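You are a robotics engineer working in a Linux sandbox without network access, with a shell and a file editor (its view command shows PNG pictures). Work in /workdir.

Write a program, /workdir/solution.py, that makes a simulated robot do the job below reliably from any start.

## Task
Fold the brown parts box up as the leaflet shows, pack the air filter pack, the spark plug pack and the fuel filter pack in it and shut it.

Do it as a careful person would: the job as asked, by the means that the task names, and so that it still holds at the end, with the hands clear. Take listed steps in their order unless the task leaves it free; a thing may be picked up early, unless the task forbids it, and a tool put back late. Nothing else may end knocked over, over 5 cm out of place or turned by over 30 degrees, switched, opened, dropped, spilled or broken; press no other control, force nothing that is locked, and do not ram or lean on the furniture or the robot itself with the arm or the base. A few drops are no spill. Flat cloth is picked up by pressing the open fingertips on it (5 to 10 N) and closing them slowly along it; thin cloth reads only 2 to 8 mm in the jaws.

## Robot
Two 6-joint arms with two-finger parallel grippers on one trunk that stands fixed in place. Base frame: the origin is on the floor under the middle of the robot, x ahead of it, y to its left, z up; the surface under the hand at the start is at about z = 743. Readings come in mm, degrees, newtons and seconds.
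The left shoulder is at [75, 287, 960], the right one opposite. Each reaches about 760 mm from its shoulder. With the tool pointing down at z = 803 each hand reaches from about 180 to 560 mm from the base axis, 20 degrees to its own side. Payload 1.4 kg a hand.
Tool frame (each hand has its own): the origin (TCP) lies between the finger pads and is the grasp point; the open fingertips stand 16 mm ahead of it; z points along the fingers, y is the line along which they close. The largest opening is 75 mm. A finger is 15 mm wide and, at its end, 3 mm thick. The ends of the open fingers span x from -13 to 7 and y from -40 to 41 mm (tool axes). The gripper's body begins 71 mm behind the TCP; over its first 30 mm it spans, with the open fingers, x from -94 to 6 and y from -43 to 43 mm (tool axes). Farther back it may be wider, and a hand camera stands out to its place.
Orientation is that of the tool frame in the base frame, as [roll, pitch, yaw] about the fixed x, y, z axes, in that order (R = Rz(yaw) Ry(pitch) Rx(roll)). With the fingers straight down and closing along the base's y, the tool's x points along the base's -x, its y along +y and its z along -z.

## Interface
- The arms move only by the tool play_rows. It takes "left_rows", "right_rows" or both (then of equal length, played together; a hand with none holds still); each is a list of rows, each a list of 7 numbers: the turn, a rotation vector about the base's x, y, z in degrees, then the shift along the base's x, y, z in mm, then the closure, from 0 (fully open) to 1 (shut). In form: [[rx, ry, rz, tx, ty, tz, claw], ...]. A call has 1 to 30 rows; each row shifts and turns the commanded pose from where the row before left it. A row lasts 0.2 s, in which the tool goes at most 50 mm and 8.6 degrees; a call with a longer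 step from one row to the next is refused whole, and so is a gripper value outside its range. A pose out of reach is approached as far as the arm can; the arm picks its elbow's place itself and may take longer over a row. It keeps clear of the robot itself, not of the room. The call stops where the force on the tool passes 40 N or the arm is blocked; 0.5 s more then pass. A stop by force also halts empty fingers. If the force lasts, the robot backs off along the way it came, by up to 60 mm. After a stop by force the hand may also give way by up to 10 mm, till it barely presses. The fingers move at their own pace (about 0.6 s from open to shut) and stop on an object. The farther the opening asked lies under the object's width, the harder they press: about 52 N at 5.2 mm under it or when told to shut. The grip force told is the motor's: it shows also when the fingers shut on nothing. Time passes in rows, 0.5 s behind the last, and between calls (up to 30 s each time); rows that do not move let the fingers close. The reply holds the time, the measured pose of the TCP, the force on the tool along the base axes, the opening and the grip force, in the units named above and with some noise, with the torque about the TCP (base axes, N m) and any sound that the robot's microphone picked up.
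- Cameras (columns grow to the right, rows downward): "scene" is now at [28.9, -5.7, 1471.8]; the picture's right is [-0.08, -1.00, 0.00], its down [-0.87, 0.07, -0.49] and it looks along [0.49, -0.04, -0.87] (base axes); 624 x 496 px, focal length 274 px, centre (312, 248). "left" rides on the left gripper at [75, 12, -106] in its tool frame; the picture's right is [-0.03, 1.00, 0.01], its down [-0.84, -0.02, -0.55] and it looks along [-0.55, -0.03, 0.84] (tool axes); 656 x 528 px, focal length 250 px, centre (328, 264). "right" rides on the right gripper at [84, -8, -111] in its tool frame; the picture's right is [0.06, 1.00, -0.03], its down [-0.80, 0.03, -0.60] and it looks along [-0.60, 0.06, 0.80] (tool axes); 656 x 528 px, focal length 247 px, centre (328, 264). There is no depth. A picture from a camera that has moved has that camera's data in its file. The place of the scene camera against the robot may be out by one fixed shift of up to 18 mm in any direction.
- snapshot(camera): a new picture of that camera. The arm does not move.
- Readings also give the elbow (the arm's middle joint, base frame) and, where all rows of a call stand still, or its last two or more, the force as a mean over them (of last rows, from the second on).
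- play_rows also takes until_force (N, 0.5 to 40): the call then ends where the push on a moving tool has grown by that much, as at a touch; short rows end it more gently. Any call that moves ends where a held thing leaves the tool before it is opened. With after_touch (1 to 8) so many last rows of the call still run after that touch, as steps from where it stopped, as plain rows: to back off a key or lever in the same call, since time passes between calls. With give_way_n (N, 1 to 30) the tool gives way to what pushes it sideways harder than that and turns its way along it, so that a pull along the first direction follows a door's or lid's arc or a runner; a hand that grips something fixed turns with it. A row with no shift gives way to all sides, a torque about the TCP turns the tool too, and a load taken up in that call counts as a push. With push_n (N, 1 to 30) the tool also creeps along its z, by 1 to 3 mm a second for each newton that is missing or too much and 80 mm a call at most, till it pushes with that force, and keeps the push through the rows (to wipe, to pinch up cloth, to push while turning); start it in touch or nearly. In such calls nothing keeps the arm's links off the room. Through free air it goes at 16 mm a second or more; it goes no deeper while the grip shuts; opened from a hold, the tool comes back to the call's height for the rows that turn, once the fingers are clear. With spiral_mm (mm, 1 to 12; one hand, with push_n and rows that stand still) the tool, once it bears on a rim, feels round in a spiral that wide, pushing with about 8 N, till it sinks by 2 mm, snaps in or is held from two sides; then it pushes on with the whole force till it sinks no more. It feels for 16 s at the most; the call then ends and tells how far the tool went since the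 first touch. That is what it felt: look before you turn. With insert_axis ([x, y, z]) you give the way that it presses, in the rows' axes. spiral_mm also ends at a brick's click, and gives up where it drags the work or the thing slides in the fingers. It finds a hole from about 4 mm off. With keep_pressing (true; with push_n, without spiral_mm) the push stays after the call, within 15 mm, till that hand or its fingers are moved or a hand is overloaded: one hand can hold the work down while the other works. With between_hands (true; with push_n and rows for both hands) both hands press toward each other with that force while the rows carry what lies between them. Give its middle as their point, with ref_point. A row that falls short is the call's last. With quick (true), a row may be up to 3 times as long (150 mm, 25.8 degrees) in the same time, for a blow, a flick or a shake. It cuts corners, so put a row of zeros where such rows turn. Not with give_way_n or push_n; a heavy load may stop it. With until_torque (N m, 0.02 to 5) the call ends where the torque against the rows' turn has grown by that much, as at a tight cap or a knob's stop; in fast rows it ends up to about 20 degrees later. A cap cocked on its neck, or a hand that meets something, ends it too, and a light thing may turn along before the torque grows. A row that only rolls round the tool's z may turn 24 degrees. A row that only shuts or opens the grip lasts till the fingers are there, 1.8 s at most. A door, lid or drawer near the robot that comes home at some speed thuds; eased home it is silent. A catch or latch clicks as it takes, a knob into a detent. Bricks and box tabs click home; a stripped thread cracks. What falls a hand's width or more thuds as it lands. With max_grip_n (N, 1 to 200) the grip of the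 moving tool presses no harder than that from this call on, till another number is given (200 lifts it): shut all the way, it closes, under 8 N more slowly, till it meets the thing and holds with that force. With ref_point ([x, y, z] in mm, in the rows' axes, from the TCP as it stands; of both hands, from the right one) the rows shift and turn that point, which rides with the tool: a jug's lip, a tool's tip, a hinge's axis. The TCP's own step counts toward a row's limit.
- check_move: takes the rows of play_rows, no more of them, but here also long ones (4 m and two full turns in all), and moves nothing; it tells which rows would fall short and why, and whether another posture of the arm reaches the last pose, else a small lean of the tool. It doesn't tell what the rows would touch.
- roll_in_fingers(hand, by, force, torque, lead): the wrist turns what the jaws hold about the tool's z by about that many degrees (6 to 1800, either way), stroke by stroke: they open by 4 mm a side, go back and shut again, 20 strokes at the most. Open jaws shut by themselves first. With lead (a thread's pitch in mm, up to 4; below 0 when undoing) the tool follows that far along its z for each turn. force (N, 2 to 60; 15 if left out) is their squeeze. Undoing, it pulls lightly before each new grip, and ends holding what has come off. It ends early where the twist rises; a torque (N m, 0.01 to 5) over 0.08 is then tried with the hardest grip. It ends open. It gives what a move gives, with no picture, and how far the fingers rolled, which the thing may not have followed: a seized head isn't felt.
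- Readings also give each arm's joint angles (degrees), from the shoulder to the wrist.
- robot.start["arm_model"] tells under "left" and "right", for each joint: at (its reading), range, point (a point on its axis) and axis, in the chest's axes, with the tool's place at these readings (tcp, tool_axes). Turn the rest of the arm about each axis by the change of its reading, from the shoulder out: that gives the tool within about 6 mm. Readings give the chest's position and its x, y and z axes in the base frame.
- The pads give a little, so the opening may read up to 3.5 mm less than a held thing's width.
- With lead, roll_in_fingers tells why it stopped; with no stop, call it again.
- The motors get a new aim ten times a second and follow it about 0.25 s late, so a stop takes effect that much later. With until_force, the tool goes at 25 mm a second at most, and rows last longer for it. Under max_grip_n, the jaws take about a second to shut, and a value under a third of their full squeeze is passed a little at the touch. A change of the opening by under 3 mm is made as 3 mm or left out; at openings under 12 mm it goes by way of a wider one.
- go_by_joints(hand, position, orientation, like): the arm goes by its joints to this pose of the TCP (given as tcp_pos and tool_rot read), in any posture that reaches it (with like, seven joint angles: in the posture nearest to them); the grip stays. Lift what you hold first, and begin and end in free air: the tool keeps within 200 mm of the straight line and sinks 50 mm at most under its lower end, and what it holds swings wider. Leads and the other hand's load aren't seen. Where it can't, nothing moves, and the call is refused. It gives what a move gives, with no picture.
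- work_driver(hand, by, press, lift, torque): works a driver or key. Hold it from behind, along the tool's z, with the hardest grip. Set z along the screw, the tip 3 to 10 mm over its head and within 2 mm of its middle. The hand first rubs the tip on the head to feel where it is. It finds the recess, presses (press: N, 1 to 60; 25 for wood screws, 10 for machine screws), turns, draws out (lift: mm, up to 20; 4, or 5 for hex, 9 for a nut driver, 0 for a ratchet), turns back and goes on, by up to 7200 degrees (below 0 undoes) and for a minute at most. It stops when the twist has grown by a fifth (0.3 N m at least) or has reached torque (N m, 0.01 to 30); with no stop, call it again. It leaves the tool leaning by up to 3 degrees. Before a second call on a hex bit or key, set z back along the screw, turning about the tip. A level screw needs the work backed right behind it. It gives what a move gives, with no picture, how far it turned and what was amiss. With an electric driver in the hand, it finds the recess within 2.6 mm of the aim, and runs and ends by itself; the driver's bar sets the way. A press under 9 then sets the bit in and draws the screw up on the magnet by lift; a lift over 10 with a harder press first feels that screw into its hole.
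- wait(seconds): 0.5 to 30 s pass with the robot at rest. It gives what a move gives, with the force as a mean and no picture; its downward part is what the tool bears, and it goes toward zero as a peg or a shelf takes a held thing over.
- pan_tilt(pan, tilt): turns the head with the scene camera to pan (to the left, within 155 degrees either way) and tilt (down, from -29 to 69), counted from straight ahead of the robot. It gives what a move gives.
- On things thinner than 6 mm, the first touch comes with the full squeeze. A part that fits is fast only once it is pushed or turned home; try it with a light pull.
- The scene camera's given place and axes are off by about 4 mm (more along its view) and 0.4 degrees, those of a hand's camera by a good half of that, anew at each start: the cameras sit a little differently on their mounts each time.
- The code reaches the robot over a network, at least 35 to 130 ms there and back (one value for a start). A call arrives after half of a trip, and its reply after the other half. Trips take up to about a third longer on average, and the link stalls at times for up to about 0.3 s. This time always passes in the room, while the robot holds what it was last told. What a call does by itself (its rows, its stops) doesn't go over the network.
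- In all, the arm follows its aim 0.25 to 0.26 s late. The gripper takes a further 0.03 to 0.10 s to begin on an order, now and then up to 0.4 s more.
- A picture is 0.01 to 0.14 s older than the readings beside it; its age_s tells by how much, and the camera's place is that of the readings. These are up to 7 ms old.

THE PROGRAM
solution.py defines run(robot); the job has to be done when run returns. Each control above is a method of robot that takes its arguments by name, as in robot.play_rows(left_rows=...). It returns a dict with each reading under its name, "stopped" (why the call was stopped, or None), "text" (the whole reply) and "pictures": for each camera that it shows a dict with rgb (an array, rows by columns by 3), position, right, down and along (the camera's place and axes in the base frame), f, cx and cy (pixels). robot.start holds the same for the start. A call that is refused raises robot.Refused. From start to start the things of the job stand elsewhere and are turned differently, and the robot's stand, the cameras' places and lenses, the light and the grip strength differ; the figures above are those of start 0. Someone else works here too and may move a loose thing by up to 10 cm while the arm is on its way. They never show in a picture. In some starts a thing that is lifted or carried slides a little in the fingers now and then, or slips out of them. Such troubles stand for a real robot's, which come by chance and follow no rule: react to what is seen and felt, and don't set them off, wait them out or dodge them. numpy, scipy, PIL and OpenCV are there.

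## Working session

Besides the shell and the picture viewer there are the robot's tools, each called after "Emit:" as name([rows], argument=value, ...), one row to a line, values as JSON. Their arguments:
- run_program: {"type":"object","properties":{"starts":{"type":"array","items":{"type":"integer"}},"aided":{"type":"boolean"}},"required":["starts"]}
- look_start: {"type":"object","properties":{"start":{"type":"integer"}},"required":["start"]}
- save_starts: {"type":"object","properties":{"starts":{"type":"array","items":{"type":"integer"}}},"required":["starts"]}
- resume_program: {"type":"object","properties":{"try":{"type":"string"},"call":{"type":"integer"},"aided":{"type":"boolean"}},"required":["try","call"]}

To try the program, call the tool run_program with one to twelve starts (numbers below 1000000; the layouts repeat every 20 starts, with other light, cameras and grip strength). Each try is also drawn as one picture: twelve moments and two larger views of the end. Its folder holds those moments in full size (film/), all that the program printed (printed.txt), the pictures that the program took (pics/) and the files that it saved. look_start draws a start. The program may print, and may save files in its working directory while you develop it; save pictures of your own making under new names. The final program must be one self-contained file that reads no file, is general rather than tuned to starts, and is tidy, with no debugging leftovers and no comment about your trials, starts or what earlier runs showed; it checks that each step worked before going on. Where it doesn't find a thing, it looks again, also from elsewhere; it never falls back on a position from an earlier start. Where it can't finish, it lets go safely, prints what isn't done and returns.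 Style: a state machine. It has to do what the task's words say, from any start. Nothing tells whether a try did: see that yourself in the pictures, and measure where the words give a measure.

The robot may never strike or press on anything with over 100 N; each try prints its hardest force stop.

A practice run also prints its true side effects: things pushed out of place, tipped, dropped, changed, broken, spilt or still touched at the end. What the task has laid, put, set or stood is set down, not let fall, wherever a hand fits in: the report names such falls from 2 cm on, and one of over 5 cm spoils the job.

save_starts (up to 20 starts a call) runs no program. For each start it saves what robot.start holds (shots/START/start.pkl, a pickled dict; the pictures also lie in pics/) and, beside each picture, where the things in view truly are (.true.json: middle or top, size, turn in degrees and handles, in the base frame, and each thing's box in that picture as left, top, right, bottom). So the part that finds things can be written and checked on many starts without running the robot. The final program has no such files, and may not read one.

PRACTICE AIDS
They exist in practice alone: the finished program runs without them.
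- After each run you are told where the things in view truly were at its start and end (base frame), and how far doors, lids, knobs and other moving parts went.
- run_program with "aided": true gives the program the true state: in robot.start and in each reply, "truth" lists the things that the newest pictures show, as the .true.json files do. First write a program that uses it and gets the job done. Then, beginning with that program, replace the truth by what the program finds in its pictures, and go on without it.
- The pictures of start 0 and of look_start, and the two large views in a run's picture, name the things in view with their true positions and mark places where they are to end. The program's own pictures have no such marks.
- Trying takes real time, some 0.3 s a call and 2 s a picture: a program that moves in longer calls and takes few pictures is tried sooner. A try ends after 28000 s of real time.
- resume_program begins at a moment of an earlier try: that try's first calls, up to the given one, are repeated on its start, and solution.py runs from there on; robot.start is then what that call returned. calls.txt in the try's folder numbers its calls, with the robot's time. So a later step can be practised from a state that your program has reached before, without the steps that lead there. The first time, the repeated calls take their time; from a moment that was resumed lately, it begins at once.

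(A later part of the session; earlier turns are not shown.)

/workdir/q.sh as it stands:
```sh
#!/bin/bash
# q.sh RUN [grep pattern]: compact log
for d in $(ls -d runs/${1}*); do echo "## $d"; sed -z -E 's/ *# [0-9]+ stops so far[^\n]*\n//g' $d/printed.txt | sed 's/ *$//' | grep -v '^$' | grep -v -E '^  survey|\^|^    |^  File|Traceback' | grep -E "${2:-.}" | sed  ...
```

Emit:
resume_program(try="060_start17", call=471, aided=true)

```text
start 17: the program ran to its end; ended at 732 s after 97 calls; force stops 0; side effects: kit box is still touched; picture: runs/066_start17/film.png
truly, at the start (base frame, mm): brown parts box middle [505.0, 17.0, 745.0], turned 53.0 degrees; air filter pack middle [387.0, -386.0, 754.0], turned 50.0 degrees; brown parts box inside top [504.0, 18.0, 747.0], turned 53.0 degrees; spark plug pack middle [574.0, -274.0, 756.0], turned 158.0 degrees; fuel filter pack middle [582.0, 317.0, 755.0], turned 85.0 degrees; brown parts box left lid wing middle [266.0, 57.0, 745.0], turned to 0.0 degrees (shut 90.0, open 0.0); brown parts box lid middle [336.0, 144.0, 745.0], turned to -0.0 degrees (shut 90.0, open 0.0); brown parts box lid flap middle [258.0, 204.0, 745.0], turned to -0.0 degrees (shut 90.0, open 0.0); brown parts box left back ear middle [345.0, -16.0, 745.0], turned to 0.0 degrees (shut 90.0, open 0.0); brown parts box left side middle [431.0, -81.0, 745.0], turned to 0.0 degrees (shut 90.0, open 0.0); brown parts box back wall middle [418.0, 82.0, 745.0], turned to -0.0 degrees (shut 90.0, open 0.0); brown parts box right lid wing middle [401.0, 236.0, 745.0], turned to 0.0 degrees (shut 90.0, open 0.0); brown parts box left front ear middle [517.0, -146.0, 745.0], turned to -0.0 degrees (shut 90.0, open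 0.0); brown parts box right back ear middle [493.0, 180.0, 745.0], turned to 0.0 degrees (shut 90.0, open 0.0); brown parts box front wall middle [591.0, -48.0, 745.0], turned to -0.0 degrees (shut 90.0, open 0.0); brown parts box right side middle [579.0, 116.0, 745.0], turned to -0.0 degrees (shut 90.0, open 0.0)
truly, at the end (base frame, mm): brown parts box middle [408.0, -81.0, 745.0], turned 4.0 degrees; air filter pack middle [387.0, -386.0, 754.0], turned 50.0 degrees; brown parts box inside top [408.0, -79.0, 747.0], turned 4.0 degrees; spark plug pack middle [462.0, -411.0, 756.0], turned -135.0 degrees; brown parts box back wall middle [400.0, 27.0, 745.0], turned to 0.0 degrees (shut 90.0, open 0.0); brown parts box wall top middle [414.0, -159.0, 799.0], turned to 72.6 degrees (shut 90.0, open 0.0); brown parts box left back ear middle [335.0, -7.0, 772.0], turned to 87.9 degrees (shut 90.0, open 0.0); brown parts box right back ear middle [470.0, 5.0, 772.0], turned to 83.0 degrees (shut 90.0, open 0.0); brown parts box inner wall middle [413.0, -156.0, 774.0], turned to 106.3 degrees (shut 90.0, open 0.0); brown parts box front wall middle [414.0, -163.0, 772.0], turned to 89.7 degrees (shut 90.0, open 0.0); brown parts box right side middle [505.0, -74.0, 772.0], turned to 88.5 degrees (shut 90.0, open 0.0); brown parts box left side middle [311.0, -88.0, 772.0], turned to 88.6 degrees (shut 90.0, open 0.0); brown parts box right front ear middle [481.0, -154.0, 772.0], turned to 89.6 degrees (shut 90.0, open 0.0); brown parts box left front ear middle [346.0, -164.0, 772.0], turned to 89.6 degrees (shut 90.0, open 0.0); brown parts box lid middle [393.0, 130.0, 745.0], turned to -0.0 degrees (shut 90.0, open 0.0); brown parts box right lid wing middle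 [505.0, 141.0, 745.0], turned to 0.1 degrees (shut 90.0, open 0.0)
truly, parts that move: brown parts box left lid wing turns from 90 (shut) to 0 (open) degrees: 0 at the start, 0 to 0 on the way, 0 at the end; brown parts box lid turns from 90 (shut) to 0 (open) degrees: -0 at the start, -0 to -0 on the way, -0 at the end; brown parts box lid flap turns from 90 (shut) to 0 (open) degrees: -0 at the start, -0 to -0 on the way, -0 at the end; brown parts box left back ear turns from 90 (shut) to 0 (open) degrees: 0 at the start, 0 to 88 on the way, 87.9 at the end; brown parts box left side turns from 90 (shut) to 0 (open) degrees: 0 at the start, 0 to 88.6 on the way, 88.6 at the end; brown parts box back wall turns from 90 (shut) to 0 (open) degrees: -0 at the start, -0 to -0 on the way, 0 at the end; brown parts box right lid wing turns from 90 (shut) to 0 (open) degrees: 0 at the start, 0 to 0.1 on the way, 0.1 at the end; brown parts box left front ear turns from 90 (shut) to 0 (open) degrees: -0 at the start, -0 to 101 on the way, 89.6 at the end
```

```bash
cd /workdir && W=600 ./q.sh 066 '\{|click|Trouble'
```

```text
## runs/066_start17
 locate right 0.78 188 [-1.1 -3.2 -0.6] {'inner': -5.0}
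{83 12 21 y-81} 9/1/5{88 12 21 y-81} 22/1/5{90 13 22 y-81} 30/1/5{90 15 26 y-81} 37/2/5{91 18 28 y-81} 43/3/4{91 22 30 y-81} 50/3/2{91 30 31 y-81} 60/4/1{91 42 31 y-81} 73/5/-2{91 54 32 y-81} 87/5/-5{91 58 35 y-81} 95/5/-8{91 58 42 y-81} 100/6/-8
{91 56 56 y-81}{90 65 67 y-81}{88 69 80 y-81}{88 68 85 y-81}{89 70 103 y-81}{90 70 110 y-81} pinch 8.6 [-1.5 -74.9 7.7]
{90 70 110 y-81}{90 70 110 y-81} pinch 8.6 [-1.7 -75 7.8]
{90 70 110 y-81}{90 70 110 y-81} pinch 8.6 [-1.7 -75 7.8]
{90 70 110 y-81}{90 70 110 y-81} latch 0 8.6 [-2.2 -76.1 4.8] 0
{90 71 109 y-81}{90 71 109 y-81} latch -6 8.9 [-2.3 -75.2 4.7] 0
{90 73 107 y-81}{90 73 107 y-81} latch -12 10.6 [-2.8 -74.6 4.5] 0
{90 73 107 y-81}{90 73 107 y-81} latch -12 11.9 [-2.8 -75.4 4.5] 0
{90 74 106 y-81}{90 75 106 y-81} latch -17 15.5 [-2.9 -76.3 3.8] 0
{90 73 106 y-81}{90 73 106 y-81}{90 73 106 y-81}{90 73 106 y-81}T latch_front n567 408 -81 745 4 0 d [-1 -11 2] rim=73 inner=106
```

```bash
cd /workdir && wc -l src/*.py
```

```text
   240 src/arm.py
    84 src/dev.py
    16 src/exp.py
    44 src/exp1.py
    10 src/exp2.py
   106 src/find.py
   295 src/fold.py
   465 src/job.py
    69 src/job0.py
   465 src/job1.py
   102 src/kin.py
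   222 src/main.py
    53 src/model.py
   190 src/pack.py
   415 src/view.py
   355 src/work.py
    21 src/x.py
  3152 total
```

```bash
cd /workdir && cat src/main.py src/dev.py src/x.py build.py
```

```text
# ---- The job, as a state machine ----

STATES = {"survey": "finding the box and the packs", "clear": "making room", "place": "laying the box ready",
          "sides": "folding the sides up", "ears": "folding the ears in", "front": "rolling the front wall over",
          "lock": "locking its tabs", "pack": "packing", "wings": "folding the wings and the flap",
          "back": "folding the back wall up", "shut": "shutting the lid", "press": "pressing the lid home"}
MOST_FAILURES = 5
MOST_VISITS = 14


class Job(Packer):
    """Each state does what is left of one step, checks it and names the next state."""

    def __init__(self, robot):
        super().__init__(robot)
        self.goal = None
        self.packed = []
        self.visits = Counter()

    def unfolded(self, *names):
        return [name for name in names if self.angles[name] < (50 if name[:4] in ("side", "flap") else 70)]

    def astray(self):
        return gap(self.box @ pose([0, 40, 0]), self.goal @ pose([0, 40, 0]))

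    def survey(self):
        self.bench = None
        self.calibrate(self.find_box(), self.before_robot(*WORK_POSES[0]), FAR_STANDS)
        self.seek(PACKS)
        self.bench = Bench(next(self.look_around()), self.box, self.packs.values())
        self.goal = self.choose_work_pose()
        note("goal", self.goal[:2, 3], np.degrees(self.goal[1, 0]))
        return "clear"

    def clear(self):
        zone = self.work_zone(*[self.on_the_way(self.goal, t) for t in np.linspace(0.1, 1, 10)])
        for name, pack in self.packs.items():
            if name not in self.packed and (zone & self.bench.cover([pack.corners(-5)])).any():
                self.move_pack(name, self.free_spots(name, zone | self.bench.cover(blank_shapes(self.box), 14)))
                self.seek(self.loose_packs())
                return "clear"
        return "place"

    def place(self):
        view = self.find_box()
        shift, turn = self.astray()
        note("off", round(shift), round(turn))
        if shift > 6 + self.visits["place"] or turn > 2.2 + self.visits["place"] / 4:
            self.slide(self.goal)
            return "place"
        if not any(self.angles.values()):
            self.calibrate(view, self.box, NEAR_STANDS)
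        return "sides"

    def sides(self):
        for name in self.unfolded("side+", "side-"):
            if self.angles[name] < 10:
                self.pry(name, self.fore, -25 - 5 * sign_of(name))
        for name in self.unfolded("side+", "side-"):
            self.fold_side(name)
        return "sides" if self.unfolded("side+", "side-") else "ears"

    def ears(self):
        for hand, ear, stop in ((self.aft, "bear", 162.0), (self.fore, "fear", 154.0)):
            names, holder = self.unfolded(ear + "-", ear + "+"), self.other(hand)
            if names:
                if hand == self.fore and self.angles["inner"] == 0:
                    self.pry("inner", hand, -25, 39.0)
                self.park(hand)
                self.hold(holder, (0, 70 * self.end(holder)), self.across(holder, 5, 32), 22.0)
                for name in names:
                    self.fold_ear(name, hand, stop)
                self.park(hand)
                self.let_go(holder)
                return "ears"
        return "front" if self.unfolded("front") else "lock"

    def hold_floor(self):
        self.park(self.fore)
        self.hold(self.aft, (0, 40), self.across(self.aft, 5, 32), 24.0)

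    def front(self):
        if self.angles["front"] + self.angles["rim"] + self.angles["inner"] == 0:
            self.pry("inner", self.fore, -25, 34.0)
        self.hold_floor()
        self.rig.clicks = 0
        self.roll_front()
        self.latch_front()
        self.withdraw(self.aft)
        return "lock"

    def lock(self):
        rim, R = np.array([0, -76.5, 55.0]), self.across(self.fore)
        self.hover(self.fore, rim, R, claw=1.0)
        self.sight_box(self.fore, 7.0)
        if self.press_down(self.fore, rim, R, 28.0) < 30:
            raise Trouble("the finger has not met the top of the front wall")
        if self.rig.clicks < 2 and self.visits["lock"] < 3:
            self.hold_floor()
            self.clamp()
            self.latch_front()
            self.withdraw(self.aft)
            return "lock"
        self.rise(self.fore)
        self.confirm(self.fore, "front")
        return "pack"

    def loose_packs(self):
        return [name for name in PACKS if name not in self.packed]

    def pack(self):
        for name in self.loose_packs():
            self.seek([name])
            if not self.is_boxed(name, self.packs[name]):
                self.box_pack(name)
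            self.packed.append(name)
        return "wings"

    def wings(self):
        self.park(*HANDS)
        names = self.unfolded("wing+", "wing-", "flap")
        for name in names:
            if self.angles[name] < 10:
                self.pry(name, self.aft, 235 * abs(sign_of(name)), 32.0)
        for name in names:
            self.fold_lid_panel(name)
        return "wings" if names else "back"

    def back(self):
        self.clamp()
        if self.angles["back"] < 10:
            self.lift_lid()
        self.raise_back()
        self.unclamp()
        self.confirm(self.fore, "back")
        return "shut"

    def shut(self):
        self.swing_lid()
        self.judge_lid()
        return "press" if self.angles["back"] + self.angles["lid"] > 155 else "back"

    def press(self):
        top = np.array([0, -60.0, 54.0])
        self.inspect()
        self.hover(self.fore, top, hand_frame(), claw=1.0, height=60)
        self.press_down(self.fore, top, hand_frame(), 3.0 + 2 * self.visits["press"])
        self.inspect()
        if self.angles["back"] + self.angles["lid"] < 177:
            raise Trouble("the lid does not stay down")
        self.park(*HANDS)
        return "done"

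    def judge_lid(self):
        """Reads from the head camera how the back wall and the lid stand."""
        self.park(*HANDS, safe=230)
        view = next(self.look_around())
        self.angles.update(self.judge(view, {"back": (*range(0, 80, 8), 88), "lid": range(0, 91, 10)}))
        if self.locate(view, 10.0) < 0.35:
            raise Trouble("the box is not where it was")

    def inspect(self):
        """Measures the nearly shut lid from beside the box."""
        self.hover(self.fore, np.array([-70, -190, 70.0]), hand_frame(75, (0, 35)), claw=0.0, height=20)
        self.rig.rest()
        view = self.look(self.fore)
        self.locate(view, 12.0, {"lid": 5})
        if self.locate(view, 3.0, {"lid": 5, "back": 1.5}) < 0.45:
            raise Trouble("the box does not look shut")

    # Trouble

    def stand_clear(self):
        """Sets down what is carried, lets go and takes both hands clear, as far as that goes."""
        holder_last = sorted(HANDS, key=lambda hand: -self.arm[hand].push[2])
        for step in ([self.put_back] if self.load else []) + [partial(self.withdraw, hand) for hand in holder_last]:
            try:
                step()
            except (Trouble, self.rig.robot.Refused) as trouble:
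                print(f"While letting go: {trouble}")
        self.rig.carrying = False

    def take_stock(self, state):
        """Looks at how things stand after a failure; gives the state from which to go on."""
        if state == "survey":
            return state
        if state in ("back", "shut", "press"):
            self.judge_lid()
            return "press" if self.angles["back"] + self.angles["lid"] > 155 else "back"
        if state in ("front", "lock"):
            self.angles["front"] = 45.0
        view = self.find_box()
        if state in ("front", "lock"):
            self.angles.update(self.judge(view, {"front": range(0, 91, 15), "rim": (0, 50, 90), "inner": (0, 50, 90)}))
            state = "front" if self.unfolded("front") else "lock"
        shift, turn = self.astray()
        if state in ("clear", "place") or (shift > 35 or turn > 7) and not self.packed:
            self.seek(PACKS)
            return "clear"
        return state


def run(robot):
    job, state, failures, failed = Job(robot), "survey", Counter(), False
    while state != "done":
        if failures[state] >= MOST_FAILURES or job.visits[state] >= MOST_VISITS:
            job.stand_clear()
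            print("Not done:", ", ".join(list(STATES.values())[list(STATES).index(state):]) + ".")
            return
        try:
            if failed:
                state, failed = job.take_stock(state), False
            job.visits[state] += 1
            state = getattr(job, state)()
        except (Trouble, robot.Refused) as trouble:
            print(f"Trouble in {STATES[state]}: {trouble}")
            failures[state] += 1
            failed = True
            job.stand_clear()
    print("The box is folded, packed and shut.")

import pickle, base64, zlib, io, traceback, sys, copy
np.set_printoptions(suppress=True, linewidth=200, precision=1)
SHORT = {'left side': 'side-', 'right side': 'side+', 'left front ear': 'fear-', 'right front ear': 'fear+', 'left back ear': 'bear-', 'right back ear': 'bear+', 'front wall': 'front', 'wall top': 'rim', 'inner wall': 'inner', 'back wall': 'back', 'lid': 'lid', 'lid flap': 'flap', 'left lid wing': 'wing-', 'right lid wing': 'wing+'}
class Proxy:
    def __init__(s, robot, n=0):
        s._r = robot; s.n = n; s.start = robot.start; s.Refused = robot.Refused; s.truth = {}; s.t = 0
        s._note(robot.start)
    def _note(s, r):
        for t in r.get('truth', []) or []:
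            s.truth[t['name'].replace('brown parts box ', '')] = t
        s.t = r.get('t', s.t)
        known = ('t:', 'stops so far', 'chest', 'head', 'taken') + tuple(h + k for h in ('left_', 'right_') for k in ('tcp_pos', 'tool_rot', 'contact_force', 'wrist_torque', 'grip_', 'joint a', 'elbow', 'mean force')) + ('left joints allow', 'right joints allow')
        for line in r.get('text', '').splitlines():
            if not line.startswith(known): print('   #', s.n, line[:200])
    def __getattr__(s, k):
        f = getattr(s._r, k)
        def g(**kw):
            r = f(**kw); s.n += 1; s._note(r); return r
        return g
class _P(pickle.Pickler):
    def persistent_id(s, o):
        if isinstance(o, Proxy): return 'robot'
        if isinstance(o, type) and o.__name__ in globals() and globals()[o.__name__] is o and o.__module__ == Proxy.__module__: return 'c:' + o.__name__
class _U(pickle.Unpickler):
    def persistent_load(s, i): return s.robot if i == 'robot' else globals()[i[2:]]
def save_state(job, tag):
    f = io.BytesIO(); _P(f).dump(job.__dict__)
    open('state_%s_%d.pkl' % (tag, job.rig.robot.n), 'wb').write(zlib.compress(f.getvalue()))
    open('views.pkl', 'wb').write(pickle.dumps(VIEWS))
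def load_state(robot):
    u = _U(io.BytesIO(zlib.decompress(base64.b64decode(RESUME[1])))); u.robot = Proxy(robot, RESUME[0])
    job = Job(u.robot) if 'arm_model' in robot.start else Job.__new__(Job); job.__dict__.update(u.load())
    return job
LAST = {}; VIEWS = []; STOP = None
def true_angles(job):
    swap = {'+': '-', '-': '+'} if job.flip[1, 1] < 0 else {}
    return {SHORT[k][:-1] + swap.get(SHORT[k][-1], SHORT[k][-1]): t['now'] for k, t in job.rig.robot.truth.items() if k in SHORT}
def note(*a, end='\n'):
    print(' ' if end else '', *a, end=end)
def _truth(job, *cams, tag=''):
    r = job.rig.robot
    if not r.truth: return
    for c in cams or ('scene',): job.look(c); VIEWS[-1]['tag'] = tag
    b = r.truth.get('brown parts box', {})
    print('T', tag, 'n%d' % r.n, *['%.0f' % v for v in (*b['centre'], b['yaw'], b['tilt'])] if b else '', 'd', (job.box[:3, 3] - b['centre']).round() if b else '',
          ' '.join('%s=%.0f' % (k, v) for k, v in true_angles(job).items() if abs(v - LAST.get(k, 0)) > 1.9 and LAST.update({k: v}) is None))
    for k in PACKS:
        t = r.truth.get(k)
        if t and np.abs(np.array(t['centre']) - LAST.get(k, 0)).max() > 2: LAST[k] = t['centre']; print('T  ', k[:5], t['centre'], t['yaw'], t['tilt'], t['size'])
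note.truth = _truth
_look = Workplace.look
def _logged_look(job, camera):
    v = _look(job, camera); r = job.rig.robot
    VIEWS.append(dict(n=r.n, cam=camera, C=v.camera(), f=v.f, centre=v.centre, gripper=cv2.imencode('.png', v.gripper)[1], box=job.box.copy(), angles=dict(job.angles), true=true_angles(job), tag='',
                      truth=copy.deepcopy({k: r.truth[k] for k in ('brown parts box', *PACKS) if k in r.truth}), hands={h: (a.true_pose(), a.width, a.q_read.copy()) for h, a in job.arm.items()}))
    return v
Workplace.look = _logged_look
def _after(name):
    f = getattr(Job, name)
    def g(job, *a, **k):
        out = f(job, *a, **k)
        hand = next((x for x in a if isinstance(x, str) and x in HANDS), None)
        _truth(job, 'scene', tag=name + (':' + a[0] if a and isinstance(a[0], str) else ''))
        return out
    setattr(Job, name, g)
for _n in ('pry', 'fold_side', 'fold_ear', 'latch_front', 'press_down', 'fold_lid_panel', 'raise_back', 'swing_lid', 'inspect'): _after(_n)
def run(robot):
    job, state = (load_state(robot), RESUME[2]) if RESUME else (Job(Proxy(robot)), 'survey')
    failures, failed = Counter(), False
    if not hasattr(job, 'visits'): job.visits = Counter()
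    try:
        while state not in (None, 'done', STOP) and failures[state] < 3 and job.visits[state] < 8:
            try:
                if failed: state, failed = job.take_stock(state), False
                print('== ', state, 'call', job.rig.robot.n, 't', job.rig.robot.t); job.visits[state] += 1
                state = getattr(job, state)()
                _truth(job, tag='end'); save_state(job, state)
            except (Trouble, robot.Refused) as e:
                print('!! Trouble', state, job.rig.robot.n, e, *[f.name for f in traceback.extract_tb(e.__traceback__)][2:]); failures[state] += 1; failed = True
                job.stand_clear(); _truth(job, tag='clear'); save_state(job, 'trouble')
    except Exception: traceback.print_exc(file=sys.stdout); save_state(job, 'error')
    print('FINAL', state, ' '.join('%s=%.0f' % kv for kv in true_angles(job).items()))
    print(' ' * 3000)

def exp(self):
    self.hold_floor()
    self.rig.clicks = 0
    mv = Rig.move; job = self; on = [False]
    def move(s, hand, points, *a, **k):
        if not on[0]: return mv(s, hand, points, *a, **k)
        for p in points:
            out = mv(s, hand, [p], *a, **k); job.look(job.fore); t = true_angles(job); b = job.rig.robot.truth['brown parts box']
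            print('{%.0f %.0f %.0f y%.0f}' % (t['front'], t['rim'], t['inner'], b['centre'][1]), end='')
        return out
    Rig.move = move
    cr = Folder.crank
    def crank(s, *a):
        out = cr(s, *a); on[0] = True; return out
    Folder.crank = crank
    self.roll_front()
    self.latch_front()
    return "pinched"
Job.front=exp
Arm.doubt=0.5
import sys,glob,base64,os,re
# build.py final | [stop=STATE] [from=RUN:TAG[:CALL]] [as=STATE] [extra=mod]
o=dict(a.split('=') if '=' in a else (a,1) for a in sys.argv[1:])
mods=['kin','model','arm','view','find','work','fold','pack','main']
rd=lambda m:open(f'/workdir/src/{m}.py').read()
src=''.join(map(rd,mods))
if 'final' in o:
    src=re.sub(r'(?m)^ *note(\.truth)?\(.*\n','',src)
else:
    res='None'
    if 'from' in o:
        r,tag,*c=o['from'].split(':')
        f=sorted(glob.glob(f'/workdir/runs/{r}*/state_{tag}_{c[0] if c else "*"}.pkl'),key=lambda f:int(f[:-4].split('_')[-1]))[0]; n=int(f[:-4].split('_')[-1])
        res=repr((n,base64.b64encode(open(f,'rb').read()).decode(),o.get('as',tag))); print('resume',os.path.basename(os.path.dirname(f)),n)
    src+=rd('dev')+(rd(o['extra']) if 'extra' in o else '')+f'\nRESUME={res}\nSTOP={o.get("stop")!r}\n'
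open('/workdir/solution.py','w').write(src)
```

```bash
cd /workdir && cat src/fold.py
```

```text
# ---- Folding ----

FRONT_WALL = np.array([0, -78.0, 28.0])
PIN = 27.0           # force with which a finger pins the card


def sign_of(name):
    return {"+": 1, "-": -1}.get(name[-1], 0)


def lid_lifting(a):
    return Stance(hand_frame(0, (0, -38)), (0, -1, 0), np.interp(a, (10, 50, 90), (197, 190, 172)), 0.0)


def lid_closing(a):
    return Stance(hand_frame(0, (0, -36)), (0, -1, 0), min(116, 53 / np.sin(np.radians(max(a, 1)))), np.interp(a, (5, 25), (0, OPENING)))


class Folder(Workplace):
    """The folding moves."""

    def __init__(self, robot):
        super().__init__(robot)
        self.jammed = set()              # ears that have caught on the edge of a wall

    def pry(self, name, hand, along, tilt=36.0):
        """Gives a flat panel its first set: one finger pins its parent while the other lifts its edge, briskly, before it creeps off."""
        crease, arm = Crease(name, self.angles, along), self.arm[hand]
        spot = crease.origin + crease.out * (panel_length(name) / 2 + 34.5 - OPENING) + UP * THICK / 2

        def R(a):
            return hand_frame(0, crease.out[:2] * a) @ DOWN @ upright

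        def pin(a, width, down, lift, **more):
            way = self.way(spot, R(a), open_finger(R(0), -crease.out, width), -UP * down, **more)
            way.also = (self.flip @ open_finger(R(0), crease.out, width), self.box[:3, :3] @ crease.tangent(a) * lift)
            return way

        for lean in (0, 6, 12, 18):
            upright = self.across(hand, 0, lean) if sign_of(name) else hand_frame(0, (lean, 0))
            if arm.solve_anew(pose([6, 0, 0]) @ pin(-2.5, OPENING, 0, 0).T) is not None:
                break
        self.hover(hand, spot, R(-2.5), open_finger(R(0), -crease.out), claw=0.0)
        self.sight_box(hand)
        self.rig.move(hand, [self.way(spot + UP * 9, R(-2.5), open_finger(R(0), -crease.out)), pin(-2.5, OPENING, 0, 0, rows=3)])
        for attempt in range(3):
            self.rig.move(hand, [pin(-2.5, OPENING, PIN - 8, -10, rows=3)])
            self.rig.move(hand, [pin(-2.5, OPENING - 10, PIN, -6, claw=0.4), pin(-2.5, OPENING - 10, PIN, -6, rows=6)], max_grip_n=20)
            width = arm.width
            steps = [pin(a, width - a ** 2 / 200, PIN, min(a, 5.0), exact=False) for a in np.linspace(0, tilt, 6)]
            self.rig.play({hand: [self.rig.track(hand, [step])[-1] for step in steps]})
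            reached = crease.polar(self.tip(hand, open_finger(R(0), crease.out, arm.width)))[0]
            held = arm.width > max(width - 12, 48) or attempt > 0 and width < 54
            note("pry", width, arm.width, round(reached), self.tip(hand, open_finger(R(0), -crease.out, arm.width)) - spot)
            note.truth(self, hand)
            self.rig.move(hand, [pin(tilt - 4, OPENING, PIN, 2, claw=0.0, exact=False), pin(5, OPENING, PIN, 0, exact=False)])
            if held:
                break
        self.rig.move(hand, [pin(5, OPENING, 0, 0)], max_grip_n=200)
        self.angles[name] = set_of(min(reached, 50) - 9 * (name == "inner"))
        self.rise(hand)

    def on_arc(self, crease, stance, angle, force=0.0, behind=5.0, wider=0.0, **more):
        s = stance(angle)
        push = crease.tangent(angle - behind) * force - crease.radial(angle - behind) * s.press
        return self.way(crease.point(angle, s.radius + wider) + UP * s.lift, s.R, s.finger, push, 1 - s.width / OPENING, **more)

    def crank(self, hand, crease, stance, stop, force=1.5, most=16.0, stride=16.0):
        """Pushes a panel round its crease, with as much force as it asks for; gives the angle reached and the force."""
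        angle, wider = crease.polar(self.tip(hand, stance(0).finger))[0], 0.0
        for _ in range(36):
            aim = min(angle + stride, stop + 4)
            s = stance(aim)
            self.rig.move(hand, [self.on_arc(crease, stance, aim, force, max(5.0, 0.6 * (aim - angle)), wider, rows=2)])
            angle, radius = crease.polar(self.tip(hand, s.finger))
            wider = float(np.clip(wider + 0.6 * (s.radius - 2 - radius), 0, 14 * (s.press == 0)))
            note("%.0f/%.0f/%.0f" % (angle, force, radius - s.radius), end="")
            if angle > stop - 2 or force >= most:
                break
            force = float(np.clip(force + np.clip(0.15 * (aim - angle - 3), -1.5, 2.0), 0.0, most))
        note()
        return angle, force

    def overfold(self, name, hand, along, stop, most):
        """Folds a pried panel over its parent and lets it spring back."""
        crease, length, s = Crease(name, self.angles, along), panel_length(name), sign_of(name)

        def stance(a):
            radius, press = length - 11 * np.sin(np.radians(np.clip(a + 10, 0, 90))), np.interp(a, (25, 60), (3, 0))
            if s == 0:
                return Stance(hand_frame(0, (0, -np.interp(a, (60, 150), (36, 20)))), -crease.out, radius, 0.0, press)
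            R = self.across(hand, -s * np.interp(a, (40, 100), (10, 7)), np.interp(a, (40, 120), (18, 28)))
            return Stance(R, crease.out, radius, OPENING, press)

        outset, edge = stance(0), crease.point(0, length * np.cos(np.radians(self.angles[name])))
        self.hover(hand, edge + crease.out * 14, outset.R, outset.finger, 1 - outset.width / OPENING)
        self.sight_box(hand, loose={name: 8})
        self.rig.move(hand, [self.way(edge + crease.out * 14 + UP * 6, outset.R, outset.finger, exact=False),
                             self.way(edge + crease.out * 8, outset.R, outset.finger, rows=2, exact=False),
                             self.way(edge, outset.R, outset.finger, -crease.out * 3, rows=3, exact=False)])
        angle, force = self.crank(hand, crease, stance, stop, 2.0, most)
        note.truth(self, hand)
        self.rig.move(hand, [self.on_arc(crease, stance, a, min(force, 6) * max(0, a - 80) / 100) for a in np.arange(angle - 8, 60, -10)])
        self.rise(hand)
        if force < 1:
            self.angles[name] = 0.0
            raise Trouble(f"the finger has missed the panel {name}")
        self.angles[name] = set_of(min(angle + 10, 176))
        if angle < stop - 18:
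            self.angles[name] = min(self.angles[name], 45.0)
            raise Trouble(f"the panel {name} has stuck at {angle:.0f} degrees")

    def fold_side(self, name):
        s = sign_of(name)
        hand, holder = (self.fore, self.aft)[::s]
        self.park(hand)
        self.hold(holder, (-45 * s, 40 * s), self.across(holder, 15 if s > 0 else -8, 35), 27.0)
        self.overfold(name, hand, -55 * s, 158.0, 16.0)
        self.angles.update({"fear" + name[-1]: -35.0, "bear" + name[-1]: -35.0})
        R = self.across(hand, 10 * s, 26)
        self.hover(hand, np.array([68 * s, -55 * s, 38]), R, claw=1.0)
        self.rig.move(hand, [self.way((x * s, -55 * s, z), R, step=10, rows=2) for x, z in ((68, 38), (112, 38), (112, 38), (88, 40), (88, 70))])
        self.angles[name] -= 12
        self.park(hand)
        self.let_go(holder)

    def fold_ear(self, name, hand, stop):
        """Leads an ear round by its lower edge, far enough that it stays square to its side, and stands that side up."""
        s, e, side = sign_of(name), self.end(hand), "side" + name[-1]
        crease = Crease(name, {side: 90}, s * (96.5 + 11))

        def stance(a):
            flatten = np.interp(a, (-25, -10, 20, 40), (0, 1, 1, 0)) * (name in self.jammed)      # the other finger holds the wall down
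            R = self.across(hand, -s * (np.interp(a, (50, 120), (9, 0)) - 18 * flatten), 26)
            return Stance(R, (s, 0, 0), np.interp(a, (20, 90, 160), (48, 35, 40)), lift=np.interp(a, (10, 80, 150), (0, 8, 3)) - 4 * flatten)

        outset = stance(0)
        self.hover(hand, crease.point(-70, outset.radius), outset.R, outset.finger, claw=0.0, height=65)
        self.sight_box(hand, loose={side: 8, name: 8})
        self.rig.move(hand, [self.on_arc(crease, stance, a, step=20, exact=False) for a in (-70, -55, -40)])
        angle, _ = self.crank(hand, crease, stance, stop, 1.0, 6.0)
        note.truth(self, hand)
        self.angles[name] = set_of(angle + 10)
        R = self.across(hand, 3 * s, 26)
        nudge = ((122, 100, 25), (122, 62, 30), (95, 62, 30), (104, 62, 30), (106, 62, 70))
        self.rig.move(hand, [self.on_arc(crease, stance, a) for a in (135, 115, 95, 70, 45, 15) if a < angle]
                      + [self.way((s * x, e * y, z), R, outset.finger, step=15) for x, y, z in nudge])
        self.angles[side] = 86.0
        self.rise(hand)
        if angle < stop - 25:
            self.jammed.add(name)
            raise Trouble(f"the ear {name} has stuck at {angle:.0f} degrees")
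        self.confirm(hand, name)

    def roll_front(self):
        """Raises the front wall and rolls the inner wall down over the ears; the other hand holds the floor."""
        hand, wall, roll = self.fore, Crease("front", {}), Crease("rim", {"front": 90})
        roll.origin = roll.origin + (0, 3.5, 2.5)
        span = wall.polar(apply(panel_poses(self.angles)["inner"], [0, -193.5, 0]))[1]

        def lifting(a):
            return Stance(hand_frame(0, (0, np.interp(a, (30, 90), (36, 26)))), (0, 1, 0), span - np.interp(a, (5, 60), (7, 12)),
                          np.interp(a, (30, 70), (0, 54)), np.interp(a, (25, 50), (2.0, 0)))

        def rolling(a):
            lean = np.interp(a, (0, 80, 160), (26, 16, 0))
            width = min(54.0, (roll.point(a, 43)[1] + 83.5) / np.cos(np.radians(lean))) if a > 80 else 54.0
            return Stance(hand_frame(0, (0, lean)), (0, 1, 0), np.interp(a, (-10, 20, 50, 105), (40, 26, 26, 42)), width)

        outset = lifting(0)
        self.hover(hand, wall.point(0, 125), outset.R, outset.finger, claw=1.0)
        self.sight_box(hand, loose={"inner": 8})
        self.rig.move(hand, [self.way(wall.point(0, 125) + UP * 3, outset.R, outset.finger),
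                             self.way(wall.point(0, 106) + UP * 1, outset.R, outset.finger, (0, 2, 0), rows=3)])
        _, force = self.crank(hand, wall, lifting, 88, 1.0, 8.0, 9.0)
        note.truth(self, hand)
        angle, force = self.crank(hand, roll, rolling, 100, force, 20.0)
        note("roll", np.array(roll.polar(self.tip(hand, rolling(angle).finger))))
        if angle < 95:
            raise Trouble("the inner wall does not roll over")
        self.rig.move(hand, [self.way(roll.point(a, 43), rolling(a).R, rolling(a).finger, -UP * force, 1 - rolling(a).width / OPENING, rows=3)
                             for a in (115, 130, 145)], max_grip_n=25)
        self.rig.move(hand, [self.way((0, -70, 9), hand_frame(), push=-UP * 3, rows=3)])
        for grip in (25, 35, 200):
            self.rig.move(hand, [self.way((0, -77, 10), hand_frame(), claw=1.0, rows=2), Way(rows=5)], max_grip_n=grip)
            note("pinch", self.arm[hand].width, self.tip(hand))
        note.truth(self, hand)
        if not 4 < self.arm[hand].width < 14 or self.tip(hand)[2] > 30:
            raise Trouble("the front wall is not rolled up between the fingers")
        self.angles.update(dict.fromkeys(("front", "rim", "inner", "fear+", "fear-", "side+", "side-"), 90.0))

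    def latch_front(self):
        """Rocks the pinched front wall until both its tabs have clicked into their slots."""
        hand, p = self.fore, np.array([0, -77.0, 14.0])
        for lean, down, grip in ((0, 20, 200), (-6, 20, 200), (-12, 20, 200), (-12, 20, 25), (-17, 22, 25)):
            if self.rig.clicks >= 2:
                break
            way = self.way(p, hand_frame(0, (0, lean)), claw=1.0, push=-UP * down, rows=3)
            self.rig.move(hand, [way, way], max_grip_n=grip)
            note("latch", lean, self.arm[hand].width, self.tip(hand), self.rig.clicks)
        self.rig.move(hand, [Way(claw=0.5, rows=3), self.way(p, hand_frame(), rows=3)], max_grip_n=200)
        self.rise(hand)

    def press_down(self, hand, p, R, force):
        """Presses the shut fingers on a point; gives the height at which they come to rest."""
        self.rig.move(hand, [self.way(p + UP * 25, R), self.way(p, R, step=6), self.way(p, R, push=-UP * force, rows=3), self.way(p, R, push=-UP * force, rows=2)])
        height = self.tip(hand)[2]
        note("press", self.tip(hand))
        self.let_go(hand)
        return height

    def clamp(self):
        """Holds the tray by its front wall."""
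        hand = self.fore
        self.hover(hand, FRONT_WALL, hand_frame(), claw=0.55, height=55)
        self.sight_box(hand)
        self.rig.move(hand, [self.way(FRONT_WALL, hand_frame(), step=15), Way(claw=1.0, rows=4), Way(rows=3),
                             self.way(FRONT_WALL, hand_frame(0, (0, -3)), push=-UP * 15)], max_grip_n=200)
        note("wall", self.arm[hand].width)
        if not 4 < self.arm[hand].width < 14:
            raise Trouble("the front wall is not between the fingers")

    def unclamp(self):
        self.rig.move(self.fore, [self.way(FRONT_WALL, hand_frame()), Way(claw=0.55, rows=3), self.way(FRONT_WALL + UP * 55, hand_frame())])

    def fold_lid_panel(self, name):
        s = sign_of(name)
        self.park(self.aft)
        self.hold(self.fore, (-40 * s, 160 if s else 170), self.across(self.fore, 5 + 8 * s, 32))
        self.overfold(name, self.aft, 255 * abs(s), 176.0 if s else 120.0, 9.0)
        self.let_go(self.fore)

    def lift_lid(self):
        """Gives the back wall its first set by lifting the lid at its flap."""
        hand, back = self.aft, Crease("back", {})
        grasp = Crease("flap", {}).point(self.angles["flap"], 24, 0)

        def carried(a, lean=None, **more):
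            return self.way(back.point(a, 206.5, 0), hand_frame(0, (0, min(a, 12) if lean is None else lean)), np.array([0, 0, 24.0]), **more)

        self.hover(hand, grasp, hand_frame(), claw=0.25)
        self.rig.move(hand, [self.way((*grasp[:2], 8), hand_frame()), carried(0, claw=1.0, rows=4), Way(rows=9)], max_grip_n=15)
        note("flap", self.arm[hand].width)
        self.rig.move(hand, [carried(a) for a in range(4, 53, 4)])
        held = self.arm[hand].width > 1
        note("flap", self.arm[hand].width)
        note.truth(self, self.fore)
        self.rig.move(hand, [carried(a) for a in range(46, 19, -6)] + [carried(18, 0), carried(18, 0, claw=0.6, rows=3)])
        self.rig.move(hand, [self.way((0, 255, 155), hand_frame())], max_grip_n=200)
        if not held:
            raise Trouble("the flap has slipped out of the fingers")
        self.angles["back"] = 18.0

    def raise_back(self):
        """Folds the back wall up with a finger under the lid, and leaves that finger there."""
        hand, back, lid, R = self.aft, Crease("back", {}), Crease("lid", {"back": 90}), lid_lifting(0).R
        self.fly(hand, self.leaning(hand, self.way((0, 330, 150), R).T), 1.0)
        self.rig.move(hand, [self.way((0, 310, 8), R, exact=False), self.on_arc(back, lid_lifting, 2, rows=3)])
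        self.crank(hand, back, lid_lifting, 95, 0.5, 5.0, 6.0)
        self.crank(hand, lid, lid_closing, max(24, self.angles["lid"] + 10), 1.5, 6.0, 7.0)
        note.truth(self, self.fore)
        self.rig.move(hand, [self.on_arc(back, lid_lifting, a) for a in (90, 80, 70, 60)])
        self.angles.update(back=52.0, lid=max(12.0, self.angles["lid"]))

    def swing_lid(self):
        """Swings the lid over; the front hand then takes it between its fingers and tucks the flap in."""
        hand, guide = self.aft, self.fore
        back, lid = Crease("back", {}), Crease("lid", {"back": 90})
        slope = hand_frame(0, (0, 45))

        def fork(a, radius, width, lean):
            R = hand_frame(0, (0, lean))
            return lid.point(a, radius), R, open_finger(R, (0, 1, 0), width), 1 - width / OPENING

        self.rig.move(guide, [self.way((0, -100, 75), slope, claw=1.0), self.way((0, -95, 46), slope), self.way((0, -85.5, 45), slope, rows=2)])
        self.rig.move(hand, [self.on_arc(back, lid_lifting, a, 0.5) for a in range(65, 100, 5)]
                      + [self.on_arc(lid, lid_closing, a, 1.5) for a in range(18, 63, 4)])
        note.truth(self, guide)
        p, R, finger, claw = fork(44, 140, OPENING, 12)
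        self.rig.move(guide, [self.way((0, -125, 55), slope), self.way((0, -130, 175), R), self.way(p + UP * 15, R, finger, claw=claw, rows=3)])
        lag = self.steer(guide, [fork(a, 140, OPENING, 8) for a in (56, 64, 67, 67)])
        self.rig.move(hand, [self.way((0, 85, 38), lid_closing(0).R, claw=1.0, rows=6)])
        lag = self.steer(guide, [fork(66, 141, 48, 8), fork(66, 130, 46, 12), fork(66, 118, 44, 18)] + [fork(65, r, 44, 20) for r in (109, 103, 103)], lag)
        note("lag", lag)
        note.truth(self, guide)
        lag = self.steer(guide, [fork(a, 103, 44, 20) for a in (70, 74, 77, 78)], lag)
        note("lag", lag)
        note.truth(self, guide)
        self.steer(guide, [fork(79, 109, 60, 16), fork(79, 113, OPENING, 10)], lag * UP)
        note.truth(self, guide)
        self.let_go(hand)
        self.let_go(guide)
        self.angles.update(back=87, lid=84, flap=90)
```

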